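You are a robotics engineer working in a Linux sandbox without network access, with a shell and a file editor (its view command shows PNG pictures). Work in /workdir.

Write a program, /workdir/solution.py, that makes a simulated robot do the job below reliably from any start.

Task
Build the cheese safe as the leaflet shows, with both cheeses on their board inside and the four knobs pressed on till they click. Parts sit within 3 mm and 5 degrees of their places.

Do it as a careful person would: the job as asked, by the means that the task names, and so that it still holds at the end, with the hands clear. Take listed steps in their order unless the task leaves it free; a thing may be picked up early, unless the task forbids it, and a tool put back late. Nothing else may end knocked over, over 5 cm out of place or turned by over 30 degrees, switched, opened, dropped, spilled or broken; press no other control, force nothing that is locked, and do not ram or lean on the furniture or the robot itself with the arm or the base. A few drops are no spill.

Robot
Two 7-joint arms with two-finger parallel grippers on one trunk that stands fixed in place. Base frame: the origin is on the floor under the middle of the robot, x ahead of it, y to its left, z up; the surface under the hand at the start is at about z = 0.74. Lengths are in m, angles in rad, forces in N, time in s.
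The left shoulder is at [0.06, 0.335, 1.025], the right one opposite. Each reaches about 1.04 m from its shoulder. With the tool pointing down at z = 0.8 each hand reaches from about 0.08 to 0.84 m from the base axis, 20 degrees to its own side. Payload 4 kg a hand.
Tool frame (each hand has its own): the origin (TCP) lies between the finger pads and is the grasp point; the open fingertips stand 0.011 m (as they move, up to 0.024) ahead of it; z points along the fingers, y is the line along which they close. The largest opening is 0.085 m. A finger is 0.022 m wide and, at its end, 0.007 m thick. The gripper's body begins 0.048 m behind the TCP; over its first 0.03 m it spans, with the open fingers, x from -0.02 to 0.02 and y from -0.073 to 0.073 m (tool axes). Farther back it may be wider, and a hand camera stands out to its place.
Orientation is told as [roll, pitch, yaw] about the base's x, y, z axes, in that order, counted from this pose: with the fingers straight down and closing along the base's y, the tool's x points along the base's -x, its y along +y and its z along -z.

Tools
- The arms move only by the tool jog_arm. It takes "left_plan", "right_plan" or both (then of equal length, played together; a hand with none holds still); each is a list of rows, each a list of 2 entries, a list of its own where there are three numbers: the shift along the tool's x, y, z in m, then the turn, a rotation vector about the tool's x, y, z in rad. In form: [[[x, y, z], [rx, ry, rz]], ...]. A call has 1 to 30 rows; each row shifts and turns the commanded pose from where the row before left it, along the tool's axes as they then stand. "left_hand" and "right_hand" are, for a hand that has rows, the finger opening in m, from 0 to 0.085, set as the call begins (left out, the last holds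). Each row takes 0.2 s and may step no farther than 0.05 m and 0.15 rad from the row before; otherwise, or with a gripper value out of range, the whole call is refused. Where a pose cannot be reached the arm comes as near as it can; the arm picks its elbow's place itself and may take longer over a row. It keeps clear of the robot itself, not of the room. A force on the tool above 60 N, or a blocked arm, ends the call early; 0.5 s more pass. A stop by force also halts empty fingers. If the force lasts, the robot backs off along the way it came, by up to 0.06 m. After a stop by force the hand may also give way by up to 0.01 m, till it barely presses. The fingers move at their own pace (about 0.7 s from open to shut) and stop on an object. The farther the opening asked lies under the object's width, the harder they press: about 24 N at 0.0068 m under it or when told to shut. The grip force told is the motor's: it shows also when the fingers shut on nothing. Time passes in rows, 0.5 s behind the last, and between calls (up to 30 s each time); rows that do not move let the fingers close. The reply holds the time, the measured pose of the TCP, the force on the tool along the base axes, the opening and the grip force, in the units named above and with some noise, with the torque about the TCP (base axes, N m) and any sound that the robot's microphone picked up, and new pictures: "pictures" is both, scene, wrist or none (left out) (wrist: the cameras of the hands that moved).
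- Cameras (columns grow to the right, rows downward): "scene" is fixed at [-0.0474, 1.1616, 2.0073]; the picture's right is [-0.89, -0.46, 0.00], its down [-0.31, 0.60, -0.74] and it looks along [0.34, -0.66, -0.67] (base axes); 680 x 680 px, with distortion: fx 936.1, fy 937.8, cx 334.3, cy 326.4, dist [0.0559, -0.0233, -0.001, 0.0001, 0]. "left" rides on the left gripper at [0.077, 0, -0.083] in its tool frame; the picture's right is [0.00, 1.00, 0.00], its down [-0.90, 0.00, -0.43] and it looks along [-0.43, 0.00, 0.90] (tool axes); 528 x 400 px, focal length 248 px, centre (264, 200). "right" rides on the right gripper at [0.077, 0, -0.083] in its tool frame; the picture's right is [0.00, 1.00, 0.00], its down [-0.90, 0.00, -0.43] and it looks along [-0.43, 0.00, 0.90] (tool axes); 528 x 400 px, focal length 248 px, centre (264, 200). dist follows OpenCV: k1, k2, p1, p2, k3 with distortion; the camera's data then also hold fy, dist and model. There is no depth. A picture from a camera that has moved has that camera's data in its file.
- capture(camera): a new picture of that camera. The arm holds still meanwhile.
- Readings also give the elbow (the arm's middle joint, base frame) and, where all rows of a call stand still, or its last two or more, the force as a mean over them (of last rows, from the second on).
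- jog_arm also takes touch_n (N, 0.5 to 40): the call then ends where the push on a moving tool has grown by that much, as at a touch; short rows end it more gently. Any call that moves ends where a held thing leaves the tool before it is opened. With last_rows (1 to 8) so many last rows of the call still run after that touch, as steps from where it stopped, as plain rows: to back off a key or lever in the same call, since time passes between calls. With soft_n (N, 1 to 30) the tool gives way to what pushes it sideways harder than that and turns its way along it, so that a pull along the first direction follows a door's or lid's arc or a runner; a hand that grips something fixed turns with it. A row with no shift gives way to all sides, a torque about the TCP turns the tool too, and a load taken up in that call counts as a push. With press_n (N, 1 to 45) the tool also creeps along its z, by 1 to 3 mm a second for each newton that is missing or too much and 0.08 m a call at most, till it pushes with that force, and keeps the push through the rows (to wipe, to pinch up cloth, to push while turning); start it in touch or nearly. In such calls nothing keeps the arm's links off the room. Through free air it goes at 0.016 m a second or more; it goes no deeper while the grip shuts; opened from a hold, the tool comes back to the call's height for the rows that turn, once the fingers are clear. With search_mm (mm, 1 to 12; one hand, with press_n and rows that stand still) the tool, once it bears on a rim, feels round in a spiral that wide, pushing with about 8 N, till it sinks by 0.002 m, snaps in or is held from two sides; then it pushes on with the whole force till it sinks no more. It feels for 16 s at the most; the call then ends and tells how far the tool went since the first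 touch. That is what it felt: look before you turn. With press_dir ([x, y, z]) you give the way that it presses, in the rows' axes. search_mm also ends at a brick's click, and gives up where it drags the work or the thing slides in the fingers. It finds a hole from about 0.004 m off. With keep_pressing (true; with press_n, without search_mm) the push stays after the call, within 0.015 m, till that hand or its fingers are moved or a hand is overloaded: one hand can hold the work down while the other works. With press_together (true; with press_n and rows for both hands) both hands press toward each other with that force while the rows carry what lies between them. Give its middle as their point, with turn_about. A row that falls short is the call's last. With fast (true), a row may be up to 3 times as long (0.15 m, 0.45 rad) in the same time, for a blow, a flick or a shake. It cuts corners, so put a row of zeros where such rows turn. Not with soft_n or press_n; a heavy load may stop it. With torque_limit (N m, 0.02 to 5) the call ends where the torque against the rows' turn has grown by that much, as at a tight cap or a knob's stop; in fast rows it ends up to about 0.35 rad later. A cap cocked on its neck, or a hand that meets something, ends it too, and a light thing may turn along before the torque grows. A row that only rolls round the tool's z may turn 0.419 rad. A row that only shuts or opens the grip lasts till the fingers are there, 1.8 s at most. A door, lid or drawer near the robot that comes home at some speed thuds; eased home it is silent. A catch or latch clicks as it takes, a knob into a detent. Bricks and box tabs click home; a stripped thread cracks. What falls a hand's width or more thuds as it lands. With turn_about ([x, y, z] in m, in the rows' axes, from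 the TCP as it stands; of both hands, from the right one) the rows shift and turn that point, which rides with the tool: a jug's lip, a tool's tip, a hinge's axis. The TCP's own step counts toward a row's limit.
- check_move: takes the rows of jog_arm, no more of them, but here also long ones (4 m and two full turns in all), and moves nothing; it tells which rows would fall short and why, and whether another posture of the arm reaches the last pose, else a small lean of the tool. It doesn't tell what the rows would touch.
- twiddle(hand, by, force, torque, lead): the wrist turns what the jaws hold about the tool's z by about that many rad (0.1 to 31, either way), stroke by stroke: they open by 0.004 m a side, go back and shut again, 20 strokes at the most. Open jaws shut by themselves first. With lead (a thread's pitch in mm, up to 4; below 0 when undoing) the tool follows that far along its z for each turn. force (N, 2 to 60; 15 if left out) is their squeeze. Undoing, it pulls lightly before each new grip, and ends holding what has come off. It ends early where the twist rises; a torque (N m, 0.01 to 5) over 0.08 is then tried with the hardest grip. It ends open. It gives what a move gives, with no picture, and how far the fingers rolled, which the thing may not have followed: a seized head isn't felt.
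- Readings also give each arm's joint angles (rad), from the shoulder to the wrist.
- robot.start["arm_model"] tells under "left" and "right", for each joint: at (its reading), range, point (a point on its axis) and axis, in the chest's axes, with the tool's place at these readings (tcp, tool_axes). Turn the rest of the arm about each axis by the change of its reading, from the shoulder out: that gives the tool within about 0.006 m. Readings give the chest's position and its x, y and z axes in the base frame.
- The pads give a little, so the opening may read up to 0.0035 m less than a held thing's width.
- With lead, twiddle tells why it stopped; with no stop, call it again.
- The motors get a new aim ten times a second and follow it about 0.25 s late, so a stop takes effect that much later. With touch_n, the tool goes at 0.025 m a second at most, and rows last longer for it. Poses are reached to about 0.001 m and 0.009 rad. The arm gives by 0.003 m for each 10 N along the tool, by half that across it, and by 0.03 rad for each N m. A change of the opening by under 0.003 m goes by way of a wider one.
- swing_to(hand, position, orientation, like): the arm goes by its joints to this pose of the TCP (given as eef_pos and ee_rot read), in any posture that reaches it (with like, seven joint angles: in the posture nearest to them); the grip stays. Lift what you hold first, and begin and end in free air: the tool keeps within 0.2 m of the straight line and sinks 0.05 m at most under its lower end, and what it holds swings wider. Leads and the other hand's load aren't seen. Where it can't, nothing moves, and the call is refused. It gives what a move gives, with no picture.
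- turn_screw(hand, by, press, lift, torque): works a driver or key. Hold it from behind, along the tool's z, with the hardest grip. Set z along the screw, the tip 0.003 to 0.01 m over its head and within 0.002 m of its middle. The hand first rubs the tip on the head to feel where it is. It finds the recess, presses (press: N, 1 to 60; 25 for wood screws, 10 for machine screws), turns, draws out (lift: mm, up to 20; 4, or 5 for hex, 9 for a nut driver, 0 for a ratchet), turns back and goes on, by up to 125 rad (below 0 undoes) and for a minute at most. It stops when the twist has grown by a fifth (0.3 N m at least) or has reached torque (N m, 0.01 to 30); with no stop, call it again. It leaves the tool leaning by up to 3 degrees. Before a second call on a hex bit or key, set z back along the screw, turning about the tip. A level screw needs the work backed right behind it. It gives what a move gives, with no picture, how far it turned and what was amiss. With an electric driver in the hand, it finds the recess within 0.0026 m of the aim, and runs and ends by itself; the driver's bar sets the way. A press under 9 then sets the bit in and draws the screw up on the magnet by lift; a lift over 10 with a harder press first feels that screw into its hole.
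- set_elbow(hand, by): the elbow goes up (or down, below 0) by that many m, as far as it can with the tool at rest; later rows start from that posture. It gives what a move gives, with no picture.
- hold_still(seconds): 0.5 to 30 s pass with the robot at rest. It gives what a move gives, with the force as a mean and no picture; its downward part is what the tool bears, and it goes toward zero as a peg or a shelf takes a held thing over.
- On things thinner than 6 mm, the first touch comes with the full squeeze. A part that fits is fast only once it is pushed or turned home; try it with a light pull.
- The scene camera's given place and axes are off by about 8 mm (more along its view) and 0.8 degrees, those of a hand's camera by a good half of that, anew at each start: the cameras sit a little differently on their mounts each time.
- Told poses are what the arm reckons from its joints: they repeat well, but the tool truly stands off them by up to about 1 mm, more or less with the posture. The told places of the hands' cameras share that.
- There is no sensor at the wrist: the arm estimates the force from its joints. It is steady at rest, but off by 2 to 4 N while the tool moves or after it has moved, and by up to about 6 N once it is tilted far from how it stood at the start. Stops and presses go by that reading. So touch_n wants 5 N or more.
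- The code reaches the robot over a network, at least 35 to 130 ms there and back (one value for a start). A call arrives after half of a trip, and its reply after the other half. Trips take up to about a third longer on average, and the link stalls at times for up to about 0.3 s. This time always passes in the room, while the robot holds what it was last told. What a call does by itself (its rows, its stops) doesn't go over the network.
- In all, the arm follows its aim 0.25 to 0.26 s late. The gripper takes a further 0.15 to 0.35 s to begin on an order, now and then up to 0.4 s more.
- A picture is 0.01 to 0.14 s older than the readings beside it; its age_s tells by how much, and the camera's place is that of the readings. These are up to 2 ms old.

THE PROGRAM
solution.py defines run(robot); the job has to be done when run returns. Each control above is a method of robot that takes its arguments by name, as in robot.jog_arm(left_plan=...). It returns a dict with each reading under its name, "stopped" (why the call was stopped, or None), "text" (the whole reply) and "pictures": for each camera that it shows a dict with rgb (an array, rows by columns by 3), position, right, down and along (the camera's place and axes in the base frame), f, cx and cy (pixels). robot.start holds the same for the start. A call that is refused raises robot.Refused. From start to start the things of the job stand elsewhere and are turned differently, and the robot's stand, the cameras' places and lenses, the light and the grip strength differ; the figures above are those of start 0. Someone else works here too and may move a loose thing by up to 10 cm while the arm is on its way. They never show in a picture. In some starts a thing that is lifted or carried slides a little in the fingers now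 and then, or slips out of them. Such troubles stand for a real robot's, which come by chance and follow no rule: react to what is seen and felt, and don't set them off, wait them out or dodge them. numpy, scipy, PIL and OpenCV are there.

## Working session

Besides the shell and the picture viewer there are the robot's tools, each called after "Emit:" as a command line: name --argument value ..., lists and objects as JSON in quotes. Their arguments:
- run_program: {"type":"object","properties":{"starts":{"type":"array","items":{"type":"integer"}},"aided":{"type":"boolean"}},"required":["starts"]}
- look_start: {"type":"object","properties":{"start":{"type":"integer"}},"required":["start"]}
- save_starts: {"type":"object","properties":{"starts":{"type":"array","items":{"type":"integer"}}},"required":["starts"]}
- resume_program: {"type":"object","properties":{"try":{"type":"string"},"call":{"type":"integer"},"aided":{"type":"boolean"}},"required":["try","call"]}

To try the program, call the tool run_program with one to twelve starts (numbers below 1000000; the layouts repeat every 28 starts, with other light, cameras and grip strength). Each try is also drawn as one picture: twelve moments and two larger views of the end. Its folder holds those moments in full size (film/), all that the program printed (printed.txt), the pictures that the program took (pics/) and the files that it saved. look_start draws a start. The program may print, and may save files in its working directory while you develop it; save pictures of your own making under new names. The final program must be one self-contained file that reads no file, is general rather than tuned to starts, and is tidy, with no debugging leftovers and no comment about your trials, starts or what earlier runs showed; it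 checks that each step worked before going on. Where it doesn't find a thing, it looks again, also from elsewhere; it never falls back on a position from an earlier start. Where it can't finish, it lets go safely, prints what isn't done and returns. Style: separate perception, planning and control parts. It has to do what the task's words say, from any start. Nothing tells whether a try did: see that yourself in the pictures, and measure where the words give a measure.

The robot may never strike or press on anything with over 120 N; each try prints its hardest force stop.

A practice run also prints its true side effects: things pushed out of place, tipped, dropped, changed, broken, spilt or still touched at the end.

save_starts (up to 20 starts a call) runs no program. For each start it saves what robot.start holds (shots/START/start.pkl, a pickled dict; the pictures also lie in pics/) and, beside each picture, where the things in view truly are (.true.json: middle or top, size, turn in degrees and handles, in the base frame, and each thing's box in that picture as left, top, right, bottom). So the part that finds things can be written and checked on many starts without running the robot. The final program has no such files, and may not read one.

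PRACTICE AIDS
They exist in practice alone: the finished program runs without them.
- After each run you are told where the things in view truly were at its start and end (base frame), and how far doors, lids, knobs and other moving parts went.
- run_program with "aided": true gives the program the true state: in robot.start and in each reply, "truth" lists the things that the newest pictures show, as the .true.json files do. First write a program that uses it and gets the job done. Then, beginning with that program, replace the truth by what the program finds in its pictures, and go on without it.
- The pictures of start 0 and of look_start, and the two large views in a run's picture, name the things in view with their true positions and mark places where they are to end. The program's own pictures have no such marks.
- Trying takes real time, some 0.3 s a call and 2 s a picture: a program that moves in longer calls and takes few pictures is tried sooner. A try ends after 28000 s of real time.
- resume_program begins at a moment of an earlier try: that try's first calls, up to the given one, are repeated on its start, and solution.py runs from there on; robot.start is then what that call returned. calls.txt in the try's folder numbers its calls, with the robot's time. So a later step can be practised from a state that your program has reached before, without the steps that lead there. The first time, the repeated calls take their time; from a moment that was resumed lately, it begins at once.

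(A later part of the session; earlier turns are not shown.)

```bash
cd /workdir/dev; cat src/45_planner*
```

```text
@dataclass(eq=False)
class Grip:
    """Where the point between the pads sits in a thing's frame, and how wide the thing is there.

    A pinch takes a panel's rail from the flat side, with one fingertip down on the gauze; outward is
    the way along the tool's y to the other finger. For other grips it is zero.
    """
    pads: np.ndarray
    width: float
    opening: float
    cost: float = 0.0
    outward: int = 0

    @cached_property
    def tool(self):
        return self.pads @ inverse(pads_in_tool(self.width))

    @cached_property
    def onset(self):
        """Where the tool is brought with open fingers; for a pinch just off the panel, with the outer finger ahead."""
        if not self.outward:
            return self.tool
        return turned(self.tool @ pose(-6 * MM * Z), self.outward * 7 * DEG * self.tool[:3, 0], apply(self.pads, 4 * MM * Z))


def pads_in_tool(width):
    return pose((fingertip(width) - 10 * MM) * Z)


def along_pads(change):
    """The part of a change, told in the tool's axes, that shut fingers leave free."""
    return pose(change[:3, 3] * (X + Z), turn(turn_vector(change[:3, :3]) * Y))


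@dataclass(eq=False)
class Handling:
    """How a kind of part is gripped and how deep it goes into its seat; the measures are in mm."""
    name: str
    heights: tuple
    widths: tuple
    spare: float
    depth: float
    steepest: float = 60
    lean: float = 0

    def spread(self, heights, pitches, back=0.0):
        """Grips at headings all round a part; the later heights and the pitches that hide its foot cost more."""
        grips = []
        for (index, width), pitch, height in itertools.product(enumerate(self.widths), pitches, heights):
            pads = hand_pose(height * MM * Z, 2 * np.pi * index / len(self.widths), pitch * DEG) @ pose(-back * MM * Z)
            cost = max(pitch - self.steepest, 0) / 20 + 0.2 * heights.index(height) + back / 20
            grips.append(Grip(pads, width * MM, (width + self.spare) * MM, cost))
        return grips

    def crosswise(self, *heights):
        """Grips from the side, as for a part that lies flat."""
        plain, pitches = replace(self, steepest=180, spare=10), np.r_[-130:-45:10, 50:135:10]
        return [grip for back in (0, 3) for grip in plain.spread(heights, pitches, back)]

    @cached_property
    def grips(self):
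        """The grips by which the part goes into its seat."""
        return self.spread(self.heights, range(-40, 61, 5))

    @cached_property
    def rescues(self):
        """The grips by which it is taken up after a fall; those for posts and panels leave the top to the other hand."""
        shape = PARTS[self.name]
        if shape is POST:
            return self.crosswise(42, 32)
        if "panel" not in self.name:
            return replace(self, spare=13).spread(self.heights, np.r_[-40:66:5, 70:135:10], 4.5) + self.grips
        length, inset, grips = shape.size[0], (RAIL - 1) / 2 * MM, []
        rails = [(np.array([x, 0, inset]), -Z) for x in (0, -0.25 * length, 0.25 * length)]
        rails += [(np.array([side * (length / 2 - inset), 0, 25 * MM]), side * X) for side in (-1, 1)]
        for index, (point, out) in enumerate(rails):
            for face, way in itertools.product((Y, -Y), (1, -1)):
                across = np.c_[np.cross(way * out, face), way * out, face]
                grips.append(Grip(pose(point - 9 * MM * face, across), RAIL * MM, 18 * MM, 0.8 + 0.15 * min(index, 3), way))
            for way, pitch, deep in itertools.product((1, -1), (-25, 0, 25), (7, 1)):
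                edgeways = np.c_[np.cross(way * Y, -out), way * Y, -out] @ turn(pitch * DEG * Y)
                grips.append(Grip(pose(point - deep * MM * out, edgeways), 6 * MM, 22 * MM, 0.2 * (deep == 1)))
        return grips

    @cached_property
    def relays(self):
        """The grips by which it is moved to a better place on the table."""
        return self.crosswise(60, 45, 75, 28, 94) if self.name == "post" else self.rescues


HANDLING = {handling.name: handling for handling in (
    Handling("board", heights=(22, 26), widths=(44, 14) * 2, spare=24, depth=5),
    Handling("cheese", heights=(13.5, 17), widths=(44.5,) * 24, spare=22, depth=0),
    Handling("post", heights=(78, 88), widths=(22,) * 4, spare=14, depth=TENON, steepest=15),
    Handling("short panel", heights=(68, 80), widths=(6, 6), spare=16, depth=90, steepest=5, lean=13 * DEG),
    Handling("long panel", heights=(68, 80), widths=(6, 6), spare=16, depth=90, steepest=5, lean=13 * DEG),
    Handling("roof", heights=(25, 32), widths=(32,) * 24, spare=24, depth=21),
    Handling("knob", heights=(14, 18), widths=(23,) * 24, spare=22, depth=12))}


@dataclass(eq=False)
class Seat:
    """A place for a part: its pose on the carrier (or on the table), and the seats whose parts guide it there."""
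    name: str
    carrier: Thing
    offset: np.ndarray
    guides: tuple = ()
    part: Thing = None
    done: bool = False
    clicked: bool = False

    @property
    def drawn(self):
        """The pose for the part, as the leaflet draws it."""
        return self.carrier.pose @ self.offset if self.carrier else self.offset

    @property
    def goal(self):
        """The pose for the part, after where its guides really stand."""
        goal, guides = self.drawn, [guide for guide in self.guides if guide.part]
        if not guides:
            return goal
        tops = [guide.part.shape.size[2] * Z for guide in guides]
        meant = np.array([apply(guide.drawn, top) @ (1, 1j, 0) for guide, top in zip(guides, tops)])
        found = np.array([apply(guide.part.pose, top) @ (1, 1j, 0) for guide, top in zip(guides, tops)])
        yaw = np.angle(np.vdot(meant - meant.mean(), found - found.mean()))
        shift = found.mean() - meant.mean()
        return shifted(turned(goal, yaw * Z, goal[:3, 3]), (shift.real, shift.imag, 0))

    @property
    def spins(self):
        """The turns about the upright with which the part may sit here."""
        ways = PARTS[self.name].symmetry if self.carrier else 0
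        ways = 4 if self.carrier and self.carrier.shape is POST_RACK else ways
        return np.linspace(0, 2 * np.pi, ways or 24, endpoint=False)

    def spun(self, spin):
        goal = self.goal
        return turned(goal, spin * Z, apply(goal, PARTS[self.name].centre))

    @property
    def depth(self):
        """How far the part goes in."""
        if not self.carrier:
            return 0
        return (HANDLING[self.name].depth if self.carrier.shape is BASE else TENON) * MM

    @property
    def hover(self):
        """How far above its goal the part is clear of all that it has to pass."""
        return self.depth + (29 if self.guides and "panel" in self.name else 15) * MM

    def holds(self, part, distance=2.5 * MM, angle=4 * DEG):
        """Whether a part is in this place."""
        error, shape = inverse(self.goal) @ part.pose, part.shape
        twisted = abs(wrapped(shape.symmetry * yaw_of(error))) / max(shape.symmetry, 1)
        return np.linalg.norm(apply(error, shape.centre) - shape.centre) < distance and max(tilt_of(error), twisted) < angle


def leaflet_seats(base):
    """The seats in the order of the leaflet's steps; within a step, the farthest comes first."""
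    def seat(name, x, y, z, yaw=0.0, guides=()):
        return Seat(name, base, upright(x * MM, y * MM, z * MM, yaw), tuple(guides))

    def panel(name, index):
        ends = posts[index - 1], posts[index]
        return seat(name, *(CORNERS[index - 1] + CORNERS[index]) / 2, BASE_TOP, (index + 1) * np.pi / 2, ends)

    eaves = BASE_TOP - TENON + POST_TOP
    board = [seat("board", 0, 0, BASE_TOP)]
    cheeses = [seat("cheese", x, 0, BASE_TOP + 8, guides=board) for x in (-34, 34)]
    posts = [seat("post", *at, BASE_TOP - TENON, index * np.pi / 2) for index, at in enumerate(CORNERS)]
    knobs = [seat("knob", *at, eaves + PLATE, guides=[post]) for at, post in zip(CORNERS, posts)]
    steps = [board, cheeses, posts, [panel("short panel", 0), panel("short panel", 2)],
             [panel("long panel", 1), panel("long panel", 3)], [seat("roof", 0, 0, eaves, guides=posts)], knobs]
    return [seat for step in steps for seat in sorted(step, key=lambda seat: -seat.drawn[0, 3])]


@dataclass
class Pick:
    """Which arm takes which thing by which grip."""
    cost: float
    arm: "Arm"
    thing: Thing
    grip: Grip


@dataclass
class Transfer(Pick):
    """A pick and the seat that it leads to; with a giver, the other arm hands the thing over at the meeting pose."""
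    seat: Seat
    spin: float
    giver: Pick = None
    meeting: np.ndarray = None


class Load(NamedTuple):
    """A thing in the hand, its pose in the tool frame, the grip that was meant, and its pose before it was taken."""
    thing: Thing
    hold: np.ndarray
    grip: Grip
    origin: np.ndarray

    @property
    def actual(self):
        """The grip as it is after the thing has slid along the pads or swung about them."""
        error = inverse(self.grip.pads) @ inverse(self.hold) @ pads_in_tool(self.grip.width)
        return replace(self.grip, pads=self.grip.pads @ along_pads(error), outward=0)


class Relief:
    """How high the table and the things on it stand, on a grid; the things are widened by a margin."""

    CELL = 5 * MM
    CORNER = np.array([-0.5, -1.5])

    def __init__(self, floor, points, margin):
        heights = np.full((400, 600), floor)
        np.maximum.at(heights, self.cells(points), points[:, 2])
        reach = 2 * round(margin / self.CELL) + 1
        self.heights = cv2.dilate(heights, cv2.getStructuringElement(cv2.MORPH_ELLIPSE, (reach, reach)))

    def cells(self, points):
        return tuple(np.clip(((points[:, :2] - self.CORNER) / self.CELL).astype(int), 0, (399, 599)).T)

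    def depth(self, points):
        """How far the points have to rise to be above it all."""
        return np.max(self.heights[self.cells(points)] - points[:, 2])


class Paths:
    """Finds ways for the hands among the things on the bench."""

    CLEAR = 20 * MM
    SAG = 20 * MM

    def __init__(self, bench):
        self.bench = bench

    def points(self, *without):
        return np.vstack([thing.skin for thing in self.bench.things if thing not in without])

    def relief(self, *without):
        return Relief(self.bench.height, self.points(*without), self.CLEAR)

    def route(self, linkage, angles, start, end, opening, load=None):
        """A path that crosses just over all things on the way, and one that comes down from there to the end; or None.

        A load is kept low, so that it doesn't fall far, but with room under it to slide in the fingers.
        """
        relief, body, lowest = self.relief(load and load.thing), hand_points(opening), 0
        if not load:
            lowest = max(start[2, 3], end[2, 3], self.points(*self.bench.named("leaflet"))[:, 2].max() + 0.05)

        def height(tool):
            eased = linkage.eased(tool)
            sunk = relief.depth(apply(eased @ load.hold, load.thing.shape.skin)) + self.SAG if load else -np.inf
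            return max(tool[2, 3] + max(relief.depth(apply(eased, body)), sunk) + self.CLEAR, lowest)

        least = yaw_of(end @ inverse(start))
        for spin in (least, least - np.copysign(2 * np.pi, least)):
            unspun = turned(end, -spin * Z, end[:3, 3])
            count = int(max(gap(start, end)[0] / (0.019 if load else 0.04), (abs(spin) + gap(start, unspun)[1]) / 0.13)) + 1
            across = [between(start, unspun, share) for share in np.linspace(0, 1, count + 1)]
            across = [turned(tool, spin * Z * index / count, tool[:3, 3]) for index, tool in enumerate(across)]
            heights = ndimage.maximum_filter1d([height(tool) for tool in across], 3)
            heights[[0, -1]] = np.maximum(heights[[0, -1]], (start[2, 3], end[2, 3]))
            heights = np.max(heights - 0.025 * np.abs(np.subtract.outer(*[np.arange(count + 1)] * 2)), axis=1)
            across = [shifted(tool, (z - tool[2, 3]) * Z) for tool, z in zip(across, heights)]
            over, down = ([linkage.eased(tool) for tool in stepped(leg, 0.04, 0.14)] for leg in ([start, *across], [across[-1], end]))
            if linkage.follows(over + down, angles):
                return over, down
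        return None

    def gateway(self, linkage, end, height, opening, load=None):
        """A pose at a height that the arm can swing to, and the route from there to the end; or None."""
        above = shifted(end, max(height - end[2, 3], 0) * Z)
        plumb = hand_pose(above[:3, 3], yaw_of(end))
        for share, back in itertools.product((0, 0.3, 0.6, 1), (0, 0.1)):
            gate = linkage.eased(shifted(between(above, plumb, share), -back * X))
            if (angles := linkage.posture(gate)) is not None:
                if route := self.route(linkage, angles, gate, end, opening, load):
                    return gate, route
        return None

    def lookouts(self, arms, thing):
        """Poses from which a hand camera shows the table round a thing from several sides, each with its arm."""
        relief, height, found = self.relief(), self.bench.height + 0.18 + 0.35 * thing.shape.size.max(), []
        for heading in np.array([40, -40, 130, -130]) * DEG:
            tool = hand_pose((*thing.centre[:2], height), heading) @ pose(0.05 * X)
            arm = min(arms, key=lambda arm: np.linalg.norm(arm.linkage.stretch(tool)))
            tool = shifted(tool, max(relief.depth(apply(arm.linkage.eased(tool), hand_points(0.085))) + 0.05, 0) * Z)
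            if arm.linkage.posture(arm.linkage.eased(tool)) is not None:
                found.append((arm, arm.linkage.eased(tool)))
        return sorted(found, key=lambda lookout: lookout[0].outward)

    def watchposts(self, watcher, worker, point):
        """Poses from which one arm's camera shows the flat side of what the other holds about a point, the best first."""
        relief, bones, posts = self.relief(), worker.linkage.bones(worker.angles), []
        for heading, pitch, distance in itertools.product(range(-165, 181, 15), (55, 40), (0.22, 0.28)):
            tool = hand_pose(point, heading * DEG, pitch * DEG) @ pose(-distance * Z)
            facing = abs(tool[:3, 2] @ worker.tool[:3, 1])
            if facing > 0.3 and relief.depth(apply(tool, hand_points(0.085))) < -0.07:
                if (angles := watcher.linkage.posture(tool)) is not None:
                    way = np.linspace(watcher.angles, angles, 9)
                    apart = min(cdist(watcher.linkage.bones(step), bones).min() for step in way)
                    posts += [(facing + 4 * min(apart, 0.26) - 4 * distance, tool)] * int(apart > 0.19)
        return [tool for _, tool in sorted(posts, key=lambda post: -post[0])]


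class Planner(Paths):
    """Chooses arms, grips and the places by way of which a part gets to its seat."""

    DRAW = 25 * MM
    REACH_IN = 90 * MM

    def strain(self, linkage, tools, rise, lean=0.0):
        """How awkward each of some poses is, coming straight down by rise; endless where it is out of reach."""
< truncated lines 321-346 >
...      return np.inf
        close = np.vstack([apply(place, thing.shape.skin), *([holder.skin] if holder else [])])
        others, room = self.points(thing, holder), 12 * MM
        for index, frame in enumerate(map(inverse, tools)):
            room = box_distance(boxes, apply(frame, others), room)
            if room < 2 * MM or index < 3 and box_distance(boxes, apply(frame, close), 2 * MM) < MM:
                return np.inf
        rises = 0, rise, self.bench.height + 0.25 - tool[2, 3]
        if any(linkage.posture(linkage.eased(shifted(tool, up * Z))) is None for up in rises):
            return np.inf
        return (12 * MM - room) ** 2 * 4e3 + (15 * self.hollow(others, place @ grip.pads) if grip.outward else 0)

    def hollow(self, points, pads):
        """How much air there is behind a panel where it is to be pinched, so that it would give way."""
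        behind = apply(pads, 12 * MM * Z)
        return min(behind[2] - self.bench.height, np.linalg.norm(points - behind, axis=1).min())

    def transfer(self, arms, things, seat, grips, hover=None):
        """The easiest way for one arm to bring one of the things, which are alike, to a seat; None if there is none."""
        hover, options, known, best = seat.hover if hover is None else hover, [], {}, None
        for arm, thing in itertools.product(arms, things):
            costs = self.setting(arm, seat, grips, hover) + self.taking(arm, thing, grips)
            options += [Transfer(costs[row, column], arm, thing, grips[column], seat, spin)
                        for row, spin in enumerate(seat.spins) for column in np.flatnonzero(np.isfinite(costs[row]))]

        def crowding(option, place, rise, holder):
            key = option.arm, option.thing, tuple((place @ option.grip.tool)[:3].round(3).ravel() + 0)
            if key not in known:
                known[key] = self.crowding(option.arm, option.thing, place, option.grip, rise, holder)
            return known[key]

        for option in sorted(options, key=lambda option: option.cost):
            if best and option.cost > best.cost - 0.02:
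                break
            option.cost += crowding(option, option.thing.pose, self.DRAW, option.thing.holder)
            if np.isfinite(option.cost):
                option.cost += crowding(option, seat.spun(option.spin), hover, seat.carrier)
            if option.cost < (best.cost if best else np.inf):
                best = option
        return best

    def allows(self, plan, grip):
        """Whether a transfer can be carried through with another grip."""
        seat, place = plan.seat, plan.seat.spun(plan.spin)
        strain = self.strain(plan.arm.linkage, place @ grip.tool, seat.hover)
        return np.isfinite(strain + self.crowding(plan.arm, plan.thing, place, grip, seat.hover, seat.carrier))

    def picks(self, arm, thing, grips):
        """The easiest few ways for an arm to take a thing up."""
        costs = self.taking(arm, thing, grips)
        picks = (Pick(costs[index] + self.crowding(arm, thing, thing.pose, grips[index], self.DRAW, thing.holder),
                      arm, thing, grips[index]) for index in np.argsort(costs) if np.isfinite(costs[index]))
        return easiest(picks)

    def placings(self, arm, thing, seat, grips):
        """The easiest few ways for an arm that has a thing in its hand to put it into a seat."""
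        costs, spins = self.setting(arm, seat, grips, seat.hover) + [grip.cost for grip in grips], seat.spins
        cells = [cell for cell in zip(*np.unravel_index(np.argsort(costs, axis=None), costs.shape)) if np.isfinite(costs[cell])]
        return easiest(Transfer(costs[row, at] + self.crowding(arm, thing, seat.spun(spins[row]), grips[at], seat.hover, seat.carrier),
                                arm, thing, grips[at], seat, spins[row]) for row, at in cells)

    def meeting(self, giver, taker):
        """A pose in free air, as low as may be, at which one hand can take a thing from the other; or None."""
        left, right = (pick.grip.tool for pick in sorted((giver, taker), key=lambda pick: -pick.arm.outward))
        coming = [taker.grip.tool @ pose(-back * Z) for back in np.linspace(0, self.REACH_IN, 4)]
        for tool in coming:
            fingers = apply(inverse(giver.grip.tool) @ tool, hand_points(taker.grip.opening))
            if box_distance(hand_boxes(giver.grip.opening), fingers) < 12 * MM:
                return None
        ahead, across = unit(left[:3, 2] + right[:3, 2]), unit(left[:3, 2] - right[:3, 2])
        own = pose((left[:3, 3] + right[:3, 3]) / 2, np.c_[np.cross(across, ahead), across, ahead])
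        hands = [(giver.arm, giver.grip.tool), (taker.arm, coming[0]), (taker.arm, coming[-1])]
        body = np.vstack([giver.thing.shape.skin, *[apply(tool, hand_points(0.04)) for _, tool in hands]])
        relief, options = self.relief(giver.thing), []
        for x, y, heading, lean in itertools.product((0.45, 0.53, 0.61), (-0.12, 0, 0.12), (0, -0.4, 0.4), (0.2, 0.6, 1.0)):
            place = hand_pose((x, y, 1), heading, lean) @ inverse(own)
            place = shifted(place, (relief.depth(apply(place, body)) + 0.05) * Z)
            strain = sum(np.linalg.norm(arm.linkage.stretch(place @ tool)) for arm, tool in hands)
            options.append((place[2, 3] + 0.05 * abs(heading) + 0.1 * abs(strain - 1.5), place))
        for _, place in sorted(options, key=lambda option: option[0]):
            postures = [arm.linkage.posture(place @ tool) for arm, tool in hands]
            if all(angles is not None and abs(angles[5]) < 1.85 and abs(angles[6]) < 2.6 for angles in postures):
                return place
        return None

    def handover(self, arms, thing, seat):
        """The easiest way for one arm to take a thing up and for the other to bring it to a seat; or None."""
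        handling, pairs = HANDLING[thing.name], []
        for giver, taker in itertools.permutations(arms):
            picks = self.picks(giver, thing, handling.rescues)
            pairs += itertools.product(picks, self.placings(taker, thing, seat, handling.grips) if picks else ())
        for pick, placing in sorted(pairs, key=lambda pair: pair[0].cost + pair[1].cost):
            if (meeting := self.meeting(pick, placing)) is not None:
                return replace(placing, cost=pick.cost + placing.cost, giver=pick, meeting=meeting)
        return None

    def rack_seats(self, thing):
        """The free places for a part in its rack."""
        racks = {rack.name: rack for rack in self.bench.things}
        seats = [Seat(part.name, racks[part.holder.name], part.pose) for group in kit(0) for part in group[1:]]
        return [seat for seat in seats if seat.name == thing.name
                and not any(seat.holds(other, 15 * MM, np.pi) for other in self.bench.besides(thing) if other.name == thing.name)]

    def table_seats(self, thing, attitude):
        """Some handy places on the table with room round them, for a thing that is turned like that."""
        shape, radius = thing.shape, np.linalg.norm(thing.shape.size) / 2
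        spots = np.array(list(itertools.product(np.arange(0.35, 0.85, 0.02), np.arange(-0.6, 0.6, 0.02))))
        room = np.minimum(cKDTree(self.points(thing)[:, :2]).query(spots)[0], list(map(self.bench.margin, spots))) - radius
        costs = np.where(room > 10 * MM, np.linalg.norm(spots - (0.5, 0), axis=1) - 5 * np.minimum(room, 0.05), np.inf)
        resting = pose(rotation=attitude[:3, :3]) @ pose(-shape.centre)
        height, seats = self.bench.height - apply(resting, shape.skin)[:, 2].min(), []
        while len(seats) < 6 and np.isfinite(costs.min()):
            spot = spots[costs.argmin()]
            seats.append(Seat(thing.name, None, shifted(resting, (*spot, height))))
            costs[np.linalg.norm(spots - spot, axis=1) < 0.1] = np.inf
        return seats

    def stowage(self, arm, load):
        """How to put the thing in the hand aside; None if there is no room."""
        thing, slender = load.thing, load.thing.shape is POST or "panel" in load.thing.name
        standing = self.rack_seats(thing) if slender else self.table_seats(thing, np.eye(4))
        for seats in (standing, self.table_seats(thing, load.origin)):
            placings = [placing for seat in seats for placing in self.placings(arm, thing, seat, [load.actual])]
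            if placings:
                return min(placings, key=lambda placing: placing.cost)
        return None

    def first_move(self, arms, thing, seat, relays=2):
        """How to begin bringing a thing to a seat, if need be by way of its rack, the other hand or the table; or None."""
        handling, racked = HANDLING[thing.name], self.rack_seats(thing)
        if tilt_of(thing.pose) < 30 * DEG and (plan := self.transfer(arms, [thing], seat, handling.grips)):
            return plan
        if thing.holder or not any(self.picks(arm, thing, handling.relays) for arm in arms):
            return None
        for target in [seat, *racked] if racked else ():
            if plan := self.handover(arms, thing, target):
                return plan
        stages = [(np.eye(4), 0)] if relays > 0 and not racked else []
        for attitude, rest in stages + ([(thing.pose, 1)] if relays > 1 and thing.fallen else []):
            for spare in self.table_seats(thing, attitude):
                if plan := self.transfer(arms, [thing], spare, handling.relays):
                    with thing.supposed(spare.spun(plan.spin)):
                        if self.first_move(arms, thing, seat, rest):
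                            return plan
        return None

    def rescue(self, arms, thing, seat):
        """The first move for a thing that lies about, whichever way up it is best regarded; or None."""
        plans = []
        for label in (thing.pose, thing.pose @ thing.shape.flip)[:1 + (thing.shape.reversible and thing.fallen)]:
            with thing.supposed(label):
                if plan := self.first_move(arms, thing, seat):
                    plans.append((plan.cost + 2 * (plan.seat is not seat) + tilt_of(plan.seat.goal), label, plan))
        _, thing.pose, plan = min(plans, key=lambda entry: entry[0], default=(0, thing.pose, None))
        return plan

    def runs(self, carrier, longest):
        """For each way in which a thing can slide over the table without meeting another, its shifts by 1, 2, ... cm."""
        points = self.points(*self.bench.family(carrier))

        def leeway(shift):
            place = shifted(carrier.pose, shift)
            corners = apply(place, box_corners(carrier.shape.boxes[0]))
            return min(box_distance(carrier.shape.boxes, apply(inverse(place), points)), *map(self.bench.margin, corners))

        least, lengths = min(12 * MM, leeway(0 * X) - MM), np.arange(0.01, longest + MM, 0.01)
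        runs = [np.outer(lengths, turn(angle * DEG * Z) @ X) for angle in range(0, 360, 15)]
        return list(filter(None, (list(itertools.takewhile(lambda shift: leeway(shift) > least, run)) for run in runs)))

    def poke(self, arms, thing):
        """How shut fingers can push a thing that no grip reaches into the open: their pick and the shift; or None."""
        points, floor = self.points(thing), thing.skin[:, 2].min()

        def awkwardness(shift):
            spot = (thing.centre + shift)[:2]
            room = np.min(np.linalg.norm(points[:, :2] - spot, axis=1) - 0.4 * (points[:, 2] - floor))
            return np.linalg.norm(spot - (0.55, 0)) - 8 * min(room - thing.shape.radii[0], 0.03) - self.bench.margin(spot) / 4

        def pushes(run):
            way, grips = unit(run[0]), []
            behind = thing.centre * (X + Y) + way * (np.min((thing.skin - thing.centre) @ way) - 18 * MM)
            for heading, pitch in itertools.product(np.arange(0, 360, 15) * DEG, np.arange(-54, 55, 18) * DEG):
                height = floor + (4 + 10 * np.cos(pitch) + 11 * abs(np.sin(pitch))) * MM
                grips.append(Grip(inverse(thing.pose) @ hand_pose(behind + height * Z, heading, pitch), 0, 2 * MM))
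            for pick in itertools.chain(*(self.picks(arm, thing, grips) for arm in arms)):
                for shift in run[1:]:
                    if np.isinf(self.crowding(pick.arm, thing, shifted(thing.pose, shift + 10 * MM * way), pick.grip, 0, None)):
                        break
                    yield awkwardness(shift) + 0.03 * pick.cost, pick, shift

        best = np.inf, None, None
        for least, run in sorted(((min(map(awkwardness, run)), run) for run in self.runs(thing, 0.12)), key=lambda item: item[0]):
            if least < best[0] - 0.03:
                best = min([best, *pushes(run)], key=lambda push: push[0])
        return best[1] and best[1:]

    def base_shift(self, arms, base, seats):
        """How to slide the base so that the arms can fill all the seats; no shift where they can as it stands."""
        tools = [np.array([seat.spun(spin) for spin in seat.spins])[:, None]
                 @ np.array([grip.tool for grip in HANDLING[seat.name].grips]) for seat in seats]

        def hardest(shift):
            return max(min(self.strain(arm.linkage, pose(shift) @ poses, seat.hover).min() for arm in arms)
                       for seat, poses in zip(seats, tools))

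        if hardest(0 * X) < 0.45:
            return 0 * X
        nearer = [shift for run in self.runs(base, 0.16) for shift in run if shift[0] < 0]
        return min([0 * X, *nearer], key=lambda shift: min(hardest(shift), 9) + 2 * np.linalg.norm(shift))

    def way_clearing(self, arms, things, seat, racks):
        """A rack and a shift of it after which one of the things can be brought to the seat with ease; or None."""
        def cost(rack, shift):
            self.bench.move(rack, pose(shift))
            plans = (self.first_move(arms, thing, seat, int(thing.fallen)) for thing in things)
            least = min((plan.cost for plan in plans if plan), default=np.inf)
            self.bench.move(rack, pose(-shift))
            return least

        near = [rack for rack in racks if min(np.linalg.norm(thing.centre - rack.centre) for thing in things) < 0.3]
        for steps in (4, 7, 10):
            options = [(cost(rack, run[-1]), rack, run[-1]) for rack in near for run in self.runs(rack, steps / 100)
                       if len(run) == steps]
            if options := [option for option in options if np.isfinite(option[0])]:
                return min(options, key=lambda option: option[0])[1:]
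        return None


def first(results):
    """The first result that is something, or None."""
    return next(filter(None, results), None)


def easiest(options, count=10):
    """The first few options that are possible at all, by their cost."""
    possible = (option for option in options if np.isfinite(option.cost))
    return sorted(itertools.islice(possible, count), key=lambda option: option.cost)
```

```bash
cd /workdir/dev; cat src/50_control* src/40_linkage*; cat trace.py
```

```text
# ======================================================================================
# Control
# ======================================================================================

class Arm:
    """One arm: its readings, its camera, and the motions that it makes."""

    DOWN = np.diag([-1.0, 1, -1])

    def __init__(self, robot, side):
        start = robot.start
        self.robot, self.side, self.outward = robot, side, 1 if side == "left" else -1
        self.linkage = Linkage(start["arm_model"][side], pose(start["chest position"], np.array(start["chest axes"]).T))
        self.camera, self.sounds = Camera(), []
        self.read(start)
        self.aim = self.tool

    def read(self, reply):
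        own = {name.split("_", 1)[1]: value for name, value in reply.items() if name.startswith(self.side + "_")}
        self.tool = pose(own["eef_pos"], Rotation.from_euler("xyz", own["ee_rot"]).as_matrix() @ self.DOWN)
        self.angles, self.force = np.array(own["joint angles"]), np.array(own["force"])
        self.opening, self.squeeze = own["width"], own["finger_force"]
        self.stopped = reply.get("stopped")
        self.sounds += re.findall(r"\w+", str(reply.get("heard", "")))
        if picture := (reply.get("pictures") or {}).get(self.side):
            self.view = View(picture, self.camera, self.tool, self.opening)

    def call(self, name, **arguments):
        try:
            self.read(getattr(self.robot, name)(**arguments))
        except self.robot.Refused as refusal:
            raise Mishap(f"the {self.side} arm refused a move: {refusal}") from refusal

    def swing(self, target):
        """Goes by the joints to a pose in free air, elbow up."""
        angles = self.linkage.posture(target)
        if angles is None:
            raise Mishap(f"the {self.side} arm can't reach there")
        self.sweep(target, angles)

    def sweep(self, target, angles, splits=2):
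        """Goes to a pose in about that posture; where the way is refused, by way of its middle."""
        try:
            self.call("swing_to", hand=self.side, position=target[:3, 3].tolist(), like=angles.tolist(),
                      orientation=Rotation.from_matrix(target[:3, :3] @ self.DOWN).as_euler("xyz").tolist())
            self.aim = self.tool if self.stopped else target
        except Mishap:
            if not splits:
                raise
            midway = (self.angles + angles) / 2
            halfway = pose((self.tool + target)[:3, 3] / 2, self.linkage.forward(midway)[0][:3, :3])
            self.sweep(halfway, midway, splits - 1)
            self.sweep(target, angles, splits - 1)

    def follow(self, *path, opening=None, pace=0.045, rest=1, look=False, **options):
        """Moves the tool along a path and rests for some rows; tells whether it came to the end."""
        poses = stepped([self.aim, *path], pace, 0.14)
        poses += [(poses or [self.aim])[-1]] * rest
        if opening is not None:
            options[self.side + "_hand"] = float(np.clip(opening, 0, 0.085))
        while poses:
            part, poses = poses[:30], poses[30:]
            steps = [inverse(a) @ b for a, b in zip([self.aim, *part], part)]
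            options[self.side + "_plan"] = [[step[:3, 3].tolist(), turn_vector(step[:3, :3]).tolist()] for step in steps]
            self.call("jog_arm", **options, **({"pictures": "wrist"} if look and not poses else {}))
            stopped, short = self.stopped, np.max(np.divide(gap(self.tool, part[-1]), (6 * MM, 0.04)))
            if stopped and "left the tool" in stopped:
                self.call("hold_still", seconds=0.8)
            self.aim = self.tool if stopped or short > 1 else part[-1]
            if stopped or short > 2.5:
                return False
            if poses and short > 1:
                poses = stepped([self.aim, poses[0]], pace, 0.14) + poses[1:]
        return True

    def look(self):
        self.follow(look=True)
        return self.view

    def lift(self, height, **options):
        """Goes straight up, or down, leaning only where the reach calls for it."""
        path = stepped([self.aim, shifted(self.aim, height * Z)], 0.02, 1)
        return self.follow(*map(self.linkage.eased, path), **options)

    def holds(self, width):
        """Whether the fingers press on something of about that width."""
        return self.squeeze > 1 and abs(self.opening - width) < min(width / 2, 5 * MM)

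    def corrected(self, target):
        """The aim that brings the tool to the target, if the arm stands off its aim as it does now."""
        return target @ inverse(self.tool) @ self.aim

    def shut(self):
        self.follow(opening=0, rest=6)

    def open(self, opening):
        self.follow(opening=opening, rest=5)

    def grip_gently(self, width):
        """Closes the fingers on a soft thing in small steps, till they just hold it."""
        for under in np.arange(1.5, 4.5, 0.3) * MM:
            self.follow(opening=width - under, rest=4)
            if self.squeeze > 2.5:
                return

    def press(self, force, **options):
        """Pushes straight down with that force."""
        self.follow(press_n=force, press_dir=(-Z @ self.aim[:3, :3]).tolist(), rest=10, **options)
        self.aim = self.tool


# ======================================================================================
# Planning
# ======================================================================================

class Linkage:
    """The joints of one arm: where they put the tool, and which angles reach a pose."""

    REACH = 0.726
    WRIST = 0.31
    BENT = np.array([0, 0.6, 0, 1.3, 0, 1.2, 0])
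    ELBOW_UP = np.array([1, 1, 0, 1, 1, 1, 1])

    def __init__(self, model, chest):
        self.rest = np.array(model["at"])
        self.low, self.high = np.array(model["range"]).T
        self.points = apply(chest, model["point"])
        self.axes = unit(np.array(model["axis"]) @ chest[:3, :3].T)
        self.tool = chest @ pose(model["tcp"], turn(turn_vector(np.array(model["tool_axes"]).T)))
        self.shoulder = self.points[1]

    def chain(self, angles):
        """The tool's pose, and the axis and a point of each joint."""
        rotation, shift, axes, points = np.eye(3), np.zeros(3), [], []
        for axis, point, change in zip(self.axes, self.points, angles - self.rest):
            axes.append(rotation @ axis)
            points.append(rotation @ point + shift)
            rotation = rotation @ turn(axis * change)
            shift = points[-1] - rotation @ point
        return pose(shift, rotation) @ self.tool, np.array(axes), np.array(points)

    def forward(self, angles):
        """The tool's pose and its Jacobian."""
        tool, axes, points = self.chain(angles)
        return tool, np.vstack([np.cross(axes, tool[:3, 3] - points).T, axes.T])

    def bones(self, angles):
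        """Points along the arm, from the elbow to the back of the fingers."""
        tool, _, points = self.chain(angles)
        return np.vstack([np.linspace(points[3], points[5], 8), np.linspace(points[5], apply(tool, -0.06 * Z), 8)])

    def solve(self, target, angles, joints=np.ones(7)):
        """The angles nearest to the given ones that reach the target, or None."""
        for _ in range(40):
            tool, jacobian = self.forward(angles)
            error = np.r_[target[:3, 3] - tool[:3, 3], turn_vector(target[:3, :3] @ tool[:3, :3].T)]
            if np.abs(error).max() < 1e-3:
                return angles
            jacobian = jacobian * joints
            step = jacobian.T @ np.linalg.solve(jacobian @ jacobian.T + 1e-5 * np.eye(6), error)
            angles = angles + step * min(1, 0.5 / np.abs(step).max())
        return None

    def allows(self, angles):
        margin = np.array([0.1, 0.1, 0.1, 0.02, 0.1, 0.08, 0.15])
        return angles is not None and np.all((angles > self.low + margin) & (angles < self.high - margin))

    def follows(self, path, angles):
        """Whether the joints stay in their ranges along a path."""
        for target in path:
            angles = self.solve(target, angles)
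            if angles is None or np.any((angles < self.low + 0.015) | (angles > self.high - 0.015)):
                return False
        return True

    def posture(self, target):
        """The elbow-up angles that reach the target, or None."""
        if np.linalg.norm(self.stretch(target)) > self.REACH + 2 * MM:
            return None
        angles = self.BENT.copy()
        angles[0] = (self.bearing(target) - self.bearing(self.forward(angles)[0])) * self.axes[0, 2]
        tool, jacobian = self.forward(angles)
        angles[6] = wrapped(yaw_of(target @ inverse(tool))) * np.sign(jacobian[5, 6])
        angles = self.solve(target, angles, self.ELBOW_UP)
        return wrapped(angles) if angles is not None and self.allows(wrapped(angles)) else None

    def stretch(self, tool):
        """From the shoulder to the wrist."""
        return tool[..., :3, 3] - self.WRIST * tool[..., :3, 2] - self.shoulder

    def bearing(self, tool):
        stretch = self.stretch(tool)
        return np.arctan2(stretch[..., 1], stretch[..., 0])

    def eased(self, tool):
        """The pose, leaned about its TCP as little as it takes to come within reach."""
        for _ in range(60):
            stretch = self.stretch(tool)
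            if np.linalg.norm(stretch) <= self.REACH:
                break
            tool = turned(tool, unit(np.cross(tool[:3, 2], stretch)) * DEG, tool[:3, 3])
        return tool


# ---- dev only: logging and replay ----
import pickle as _pickle, os as _os, time as _time, traceback as _traceback
_NOTES = []; _FITS = []; _STATE = {'n': 0}
class _Trace:
    def __init__(s, robot, replay=None, upto=0):
        s._r = robot; s.Refused = robot.Refused; s.log = []; s.pre = []
        s.start = robot.start
        if replay:
            import sys; sys.path.insert(0, '/workdir/dev')
            from util import load_log
            old = load_log(replay); s.start = old[0][2]; s.pre = [e for e in old[1:] if e[3] <= upto]
        s.n = 0; s.log.append(('start', {}, s._slim(s.start), 0))
    def _slim(s, o):
        if not isinstance(o, dict): return o
        o = dict(o)
        if o.get('pictures'):
            o['pictures'] = {k: {**{a: b for a, b in p.items() if a != 'rgb'}, 'png': cv2.imencode('.png', p['rgb'])[1]} for k, p in o['pictures'].items()}
        return o
    def __getattr__(s, name):
        def call(**kw):
            s.n += 1; _STATE['n'] = s.n
            if s.pre:
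                e = s.pre.pop(0); assert e[0] == name, (e[0], name, s.n); o = e[2]
                if isinstance(o, str): s.log.append((name, kw, o, s.n)); raise s.Refused(o)
            else:
                try: o = getattr(s._r, name)(**kw)
                except s.Refused as error:
                    s.log.append((name, kw, str(error), s.n)); _NOTES.append(f'{s.n} REFUSED {error}'); raise
            s.log.append((name, kw, s._slim(o), s.n))
            side = kw.get('hand') or ('left' if 'left_plan' in kw else 'right')
            extra = {k: v for k, v in kw.items() if not k.endswith('_plan') and k not in ('hand', 'position', 'orientation', 'like', 'press_dir')}
            known = ('time', 'left_', 'right_', 'chest ', 'picture', 'left joints', 'right joints', 'stopped')
            text = [l for l in o['text'].split('\n') if l and not l.startswith(known)]
            _NOTES.append(f"{s.n} {name[:3]} {side[0]} t{o['time']:.0f} r{len(kw.get(side + '_plan', ()))} p{o[side + '_eef_pos']} F{o[side + '_force']} w{o[side + '_width']} g{o[side + '_finger_force']} q3 {o[side + '_joint angles'][2]:.2f} "
                          + ' '.join(f'{k[-5:]}={v:.4g}' if not isinstance(v, str) else v for k, v in extra.items()) + f" {(o['stopped'] or '').replace('the force on the tool changed by as much as was asked', 'TOUCH').split('; the commanded')[0]} {text or ''}")
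            if o.get('truth'): _STATE['truth'] = o['truth']
            if o.get('truth') and o.get('pictures') and o[side + '_finger_force'] > 1 and _STATE.get('held'):
                T = pose(o[side + '_eef_pos'], Rotation.from_euler('xyz', o[side + '_ee_rot']).as_matrix() @ np.diag([-1., 1, -1]))
                th = _STATE['held']; c = apply(T @ inverse(th.grip.tool), th.thing.shape.centre)
                tr = o['truth']; tr = tr['things'] if isinstance(tr, dict) else tr
                m = [t for t in tr if th.thing.name.split()[-1] in t['name'].split()[-1:]]
                if m:
                    t = min(m, key=lambda t: np.linalg.norm(t['centre'] - c))
                    _NOTES.append(f"     TRUE {(T[:3, :3].T @ (t['centre'] - c) * 1e3).round()} tilt {t['tilt']}")
            return o
        return call
_fit = fit
def fit(things, views, others, frame, slack):
    f = _fit(things, views, others, frame, slack)
    if _STATE['n'] >= 19 and not _STATE.get('quiet'):
        pack = lambda ts: [(t.name, t.pose.copy()) for t in ts]
        if slack is not SLID and slack is not SUNK:
            _FITS.append(dict(n=views[-1].n, ns=[v.n for v in views], things=pack(things), others=pack(others), frame=frame.copy(), slack=slack, change=f.change, support=f.support, mount=views[-1].camera.mount, told=views[-1].told))
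            local = inverse(frame) @ f.change @ frame
            _NOTES.append(f"     fit {things[0].name}+{len(things) - 1} v{len(views)} {f.support:.2f}/{f.samples} d{(local[:3, 3] * 1e3).round(1)} r{(turn_vector(local[:3, :3]) * 1e3).round()}")
    return f
def _wrap(cls, name):
    def deco(g):
        old = getattr(cls, name); setattr(cls, name, lambda s, *a, **k: g(old, s, *a, **k))
    return deco
@_wrap(View, '__init__')
def _(old, s, *a): old(s, *a); s.n = _STATE['n']
_print = print
def print(*a):
    _NOTES.append("MISHAP " + " ".join(map(str, a))); _print(_STATE["n"], *a)
def _grip(p): return f"{p.arm.side} pitch {np.arcsin(np.clip(p.grip.pads[2, 0], -1, 1)) / DEG:.0f} cost {p.cost:.2f}h{p.grip.pads[2, 3] * 1e3:.0f}"
@_wrap(Handler, 'bring')
def _(old, s, plan):
    _NOTES.append(f"PLAN {plan.thing.name} {_grip(plan)}")
    if plan.giver or plan.seat not in s.seats: _NOTES.append(f"VIA {plan.seat.carrier and plan.seat.carrier.name} {plan.seat.goal[:3, 3].round(3)} tilt {tilt_of(plan.seat.goal):.1f}" + (f" giver {_grip(plan.giver)} pinch {plan.giver.grip.outward} at {plan.meeting[:3, 3].round(2)}" if plan.giver else ""))
    return old(s, plan)
@_wrap(Handler, 'poke')
def _(old, s, pick, shift): _NOTES.append(f"VIA poke {pick.thing.name} {pick.arm.side} {shift.round(3)}"); return old(s, pick, shift)
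@_wrap(Handler, 'slide')
def _(old, s, carrier, shift): _NOTES.append(f"VIA slide {carrier.name} {shift.round(3)}"); return old(s, carrier, shift)
@_wrap(Handler, 'gripped')
def _(old, s, pick): _STATE['held'] = pick; return old(s, pick)
@_wrap(Handler, 'see_load')
def _(old, s):
    old(s); e = s.load.hold @ s.load.grip.pads; e = inverse(pads_in_tool(s.load.grip.width)) @ e
    _NOTES.append(f"     HOLD d{(e[:3, 3] / MM).round(1)} r{(turn_vector(e[:3, :3]) * 1e3).round()}")
@_wrap(Handler, 'lower')
def _(old, s, plan):
    old(s, plan); seat = plan.seat; s.carry(); _NOTES.append(f"INSERT {seat.name} off {((s.load.thing.centre - apply(seat.goal, s.load.thing.shape.centre)) / MM).round(1)}")
@_wrap(Bench, 'review')
def _(old, s, views, *a):
    _FITS.append(dict(n=-1, ns=[v.n for v in views], bench=[(t.name, t.pose.copy(), t.holder and s.things.index(t.holder), t.fallen, t.astray, [(h and s.things.index(h), p) for h, p in t.haunts]) for t in s.things], outline=s.outline, height=s.height, mounts=[v.camera.mount for v in views], balance=[v.camera.balance for v in views]))
    _STATE['quiet'] = True; r = old(s, views, *a); _STATE['quiet'] = False; return r
@_wrap(Bench, 'recover')
def _(old, s, part, views):
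    r = old(s, part, views); _NOTES.append(f"FOUND {part.name} {r} {part.centre.round(3)} tilt {tilt_of(part.pose) / DEG:.0f} fallen {part.fallen} holder {part.holder and part.holder.name}"); return r
# fault injection: _FAULTS maps "name count" to "drop" or "slide"
_COUNT = Counter()
@_wrap(Handler, 'take')
def _(old, s, pick):
    _COUNT[pick.thing.name] += 1; _STATE['fault'] = _FAULTS.get(f"{pick.thing.name} {_COUNT[pick.thing.name]}"); return old(s, pick)
@_wrap(Arm, 'shut')
def _(old, s):
    if _STATE.get('fault') != 'slide': return old(s)
    _STATE['fault'] = None; aim = s.aim; rng = np.random.default_rng(int(s.tool[0, 3] * 1e4))
    up, a = rng.uniform(6, 17) * MM, rng.uniform(-0.15, 0.15); _NOTES.append(f"FAULT slide {up / MM:.0f} {a:.2f}")
    s.follow(turned(shifted(aim, up * Z), a * aim[:3, 1], aim[:3, 3])); old(s); s.tool = aim
@_wrap(Worker, 'move')
def _(old, s, *path, **k):
    if not (s.load and _STATE.get('fault') == 'drop' and len(path) > 4): return old(s, *path, **k)
    _STATE['fault'] = None; rng = np.random.default_rng(int(s.arm.tool[0, 3] * 1e4)); cut = int(rng.uniform(0.05, 0.9) * len(path)); _NOTES.append(f"FAULT drop at {cut}/{len(path)}")
    s.arm.follow(*path[:cut + 1], pace=k.get('pace'), rest=0); s.arm.follow(*path[cut + 1:cut + 5], opening=s.load.grip.width + 0.02, pace=k.get('pace'), rest=1); s.arm.squeeze = 0; s.carry()
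_run = run
def run(robot):
    t = _Trace(robot, *_RESUME)
    if 'random' in _FAULTS:
        rng = np.random.default_rng(int(t.start['pictures']['left']['rgb'].sum())); drops, slides, *part = _FAULTS['random']
        keys = ['board 1', 'cheese 1', 'cheese 2', 'post 1', 'post 2', 'post 3', 'post 4', 'short panel 1', 'short panel 2', 'long panel 1', 'long panel 2', 'roof 1', 'knob 1', 'knob 2', 'knob 3', 'knob 4']
        for i, k in enumerate(rng.permutation(keys[slice(*part) if part else slice(None)])[:drops + slides]): _FAULTS[str(k)] = 'drop' if i < drops else 'slide'
        _NOTES.append(f'FAULTS {_FAULTS}')
    _STATE['t'] = t; t0 = _time.time(); c0 = _time.process_time()
    try: _run(t)
    except Exception: print(_traceback.format_exc()[-900:])
    finally:
        _pickle.dump(t.log, open('log.pkl', 'wb')); _pickle.dump(_FITS, open('fits.pkl', 'wb'))
        open('notes.txt', 'w').write('\n'.join(_NOTES) + '\n')
        print('calls', t.n, 'real %.0f cpu %.0f' % (_time.time() - t0, _time.process_time() - c0))
```

```bash
cd /workdir/dev; sed -n 318,350p src/45_planner.py; cat ed.py; cat exp/pinch4.py | head -70
```

```text
    def strain(self, linkage, tools, rise, lean=0.0):
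        """How awkward each of some poses is, coming straight down by rise; endless where it is out of reach."""
        stretch = linkage.stretch(tools)
        over = np.maximum(np.linalg.norm(stretch, axis=-1), np.linalg.norm(stretch + rise * Z, axis=-1)) - linkage.REACH
        wrist = wrapped(np.arctan2(tools[..., 1, 0], tools[..., 0, 0]) - linkage.bearing(tools))
        tilt = np.arccos(np.clip(-tools[..., 2, 2], -1, 1))
        cost = tilt ** 2 + 0.01 * wrist ** 2 + 3 * np.maximum(over + 0.015, 0) + 15 * np.maximum(over, 0)
        cramped = (np.linalg.norm(stretch, axis=-1) < 0.33) | (np.linalg.norm((stretch + linkage.shoulder)[..., :2], axis=-1) < 0.29)
        possible = (over <= lean * linkage.WRIST) & (tilt < 66 * DEG) & (np.abs(tools[..., 2, 1]) < 0.8) & ~cramped
        return np.where(possible, cost + 2 * tools[..., 2, 1] ** 2, np.inf)

    def taking(self, arm, thing, grips):
        """The strain of taking a thing by each of some grips."""
        tools = thing.pose @ np.array([grip.tool for grip in grips])
        return self.strain(arm.linkage, tools, self.DRAW, HANDLING[thing.name].lean) + [grip.cost for grip in grips]

    def setting(self, arm, seat, grips, hover):
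        """The strain of filling a seat, for each of its spins and each of some grips."""
        places = np.array([seat.spun(spin) for spin in seat.spins])
        return self.strain(arm.linkage, places[:, None] @ np.array([grip.tool for grip in grips]), hover)

    def crowding(self, arm, thing, place, grip, rise, holder):
        """A cost for how near the hand comes to things on its way down to a grip; endless where it can't go."""
        linkage, tool, boxes = arm.linkage, place @ grip.onset, hand_boxes(grip.opening)
        tools = [linkage.eased(shifted(tool, up * lane(tool))) for up in (0, 0.012, 0.025, 0.05, 0.08, 0.12, 0.17)]
        corners = np.vstack([box_corners(box) for box in (*boxes, *finger_boxes(grip.width)[:2])])
        if apply(tools[0], corners)[:, 2].min() < self.bench.height + MM:
            return np.inf
        close = np.vstack([apply(place, thing.shape.skin), *([holder.skin] if holder else [])])
        others, room = self.points(thing, holder), 12 * MM
        for index, frame in enumerate(map(inverse, tools)):
            room = box_distance(boxes, apply(frame, others), room)
P='45_planner.py';J='60_job.py';V='30_perception.py';C='50_control.py';S='20_shapes.py';G='10_geometry.py';K='40_linkage.py';H='00_head.py'
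def sub(f,a,b):
    f='/workdir/dev/src/'+f;s=open(f).read();assert s.count(a)==1,(f,a,s.count(a));open(f,'w').write(s.replace(a,b))
def redef(f,start,end,new):
    f='/workdir/dev/src/'+f;s=open(f).read();assert s.count(start)==1,(start,s.count(start));i=s.index(start);j=s.index(end,i+len(start)) if end else len(s);open(f,'w').write(s[:i]+new+s[j:])

def run(robot):
    class R:
        Refused = robot.Refused; start = robot.start; last = robot.start
        def __getattr__(s, name):
            def call(**k): s.last = getattr(robot, name)(**k); return s.last
            return call
    r = R(); b = Builder(r); b.survey(b.bench.discover); H = b.bench.height
    rng = np.random.default_rng(int(robot.start['pictures']['left']['rgb'].sum()))
    name = ('short panel', 'long panel')[rng.random() < 0.5]; key = name.split()[0]
    arm = b.arms[1]; thing = min(b.bench.named(name), key=lambda t: t.centre[0]); pts = b.planner.points()[:, :2]
    spots = np.array(list(itertools.product(np.arange(0.44, 0.7, 0.01), np.arange(-0.72, -0.1, 0.01))))
    room = np.minimum(cKDTree(pts).query(spots)[0], list(map(b.bench.margin, spots))); spot = np.r_[spots[room.argmax()], H]
    plan = b.planner.transfer([arm], [thing], Seat(name, None, upright(*spot)), HANDLING[name].grips); b.take(plan)
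    end = shifted(plan.seat.spun(plan.spin) @ inverse(b.load.hold), 0.012 * Z); end = shifted(end, 0.02 * end[:3, 1]); b.travel(end)
    arm.follow(turned(end, 0.25 * end[:3, 0], end[:3, 3])); arm.follow(opening=0.085, rest=5); b.load = None; arm.lift(0.1); arm.follow(hand_pose(spot + 0.15 * Z, yaw_of(arm.tool @ np.diag([1, -1, -1, 1]))), look=True)
    def truth():
        tr = r.last['truth']; tr = tr['things'] if isinstance(tr, dict) else tr
        return min((t for t in tr if key in t['name']), key=lambda t: np.linalg.norm(t['centre'] - arm.tool[:3, 3]))
    log = open('trials.txt', 'w')
    for trial in range(48):
        roll, off, mode, opening = rng.choice([4, 7, 10, 13]), round(rng.uniform(-2.5, 2.5), 1), rng.choice(['plain', 'back', 'steps', 'deep', 'drag']), rng.choice([18, 24])
        t = truth(); c = np.array(t['centre']); yaw = t['yaw'] * DEG
        if t['tilt'] != 90: print('tilt', t['tilt']); break
        now = yaw_of(arm.tool @ np.diag([1, -1, -1, 1])); yaw += np.pi * (abs(wrapped(yaw - now)) > np.pi / 2)
        side = 1 if (turn(yaw * Z) @ -Y) @ (c - spot) < 0 else -1
        if np.linalg.norm((c - spot)[:2]) < 0.015: side = rng.choice([-1, 1])
        out = side * (turn(yaw * Z) @ -Y); far = c + (0.0385 + off * MM) * out
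        def down(z):
            tip = np.array([far[0], far[1], H + z]); return turned(hand_pose(tip + 0.0239 * Z, yaw), side * roll * DEG * (turn(yaw * Z) @ X), tip)
        arm.follow(down(0.03), down(0.009), opening=opening * MM, pace=0.015); arm.follow(down(-0.004), touch_n=5, rest=3); z0 = arm.tool[2, 3]; f0 = arm.force[2]; p0 = arm.tool[:3, 3]
        if mode == 'back': arm.follow(shifted(arm.aim, 0.8 * MM * Z))
        if mode == 'deep': arm.follow(shifted(arm.aim, -1.2 * MM * Z))
        if mode == 'steps':
            for w in (14.5, 11.3): arm.follow(opening=w * MM, rest=3)
        if mode == 'drag': arm.follow(opening=14 * MM, rest=3); arm.follow(shifted(arm.aim, 4 * MM * out), pace=0.002)
        arm.follow(opening=8 * MM, rest=5); z1, w1, g1 = arm.tool[2, 3], arm.opening, arm.squeeze
        low = arm.aim; text = f"{key} side {side} roll {roll} off {off} open {opening} {mode} tip {(z0 - H - 0.0239) * 1e3:.1f} F {f0} dz {(z1 - z0) * 1e3:+.1f} w {w1 * 1e3:.1f} g {g1}"
        ok = arm.holds(0.011)
        if ok:
            arm.follow(shifted(low, 0.02 * Z), opening=0, pace=0.004, rest=2); text += f" | w {arm.opening * 1e3:.1f} g {arm.squeeze}"; ok = arm.holds(0.011)
            arm.follow(shifted(low, 0.002 * Z), pace=0.008)
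        print(text, 'OK' if ok else 'FAIL', file=log, flush=True)
        arm.follow(opening=0.02, rest=4); arm.lift(0.05, look=True)
```

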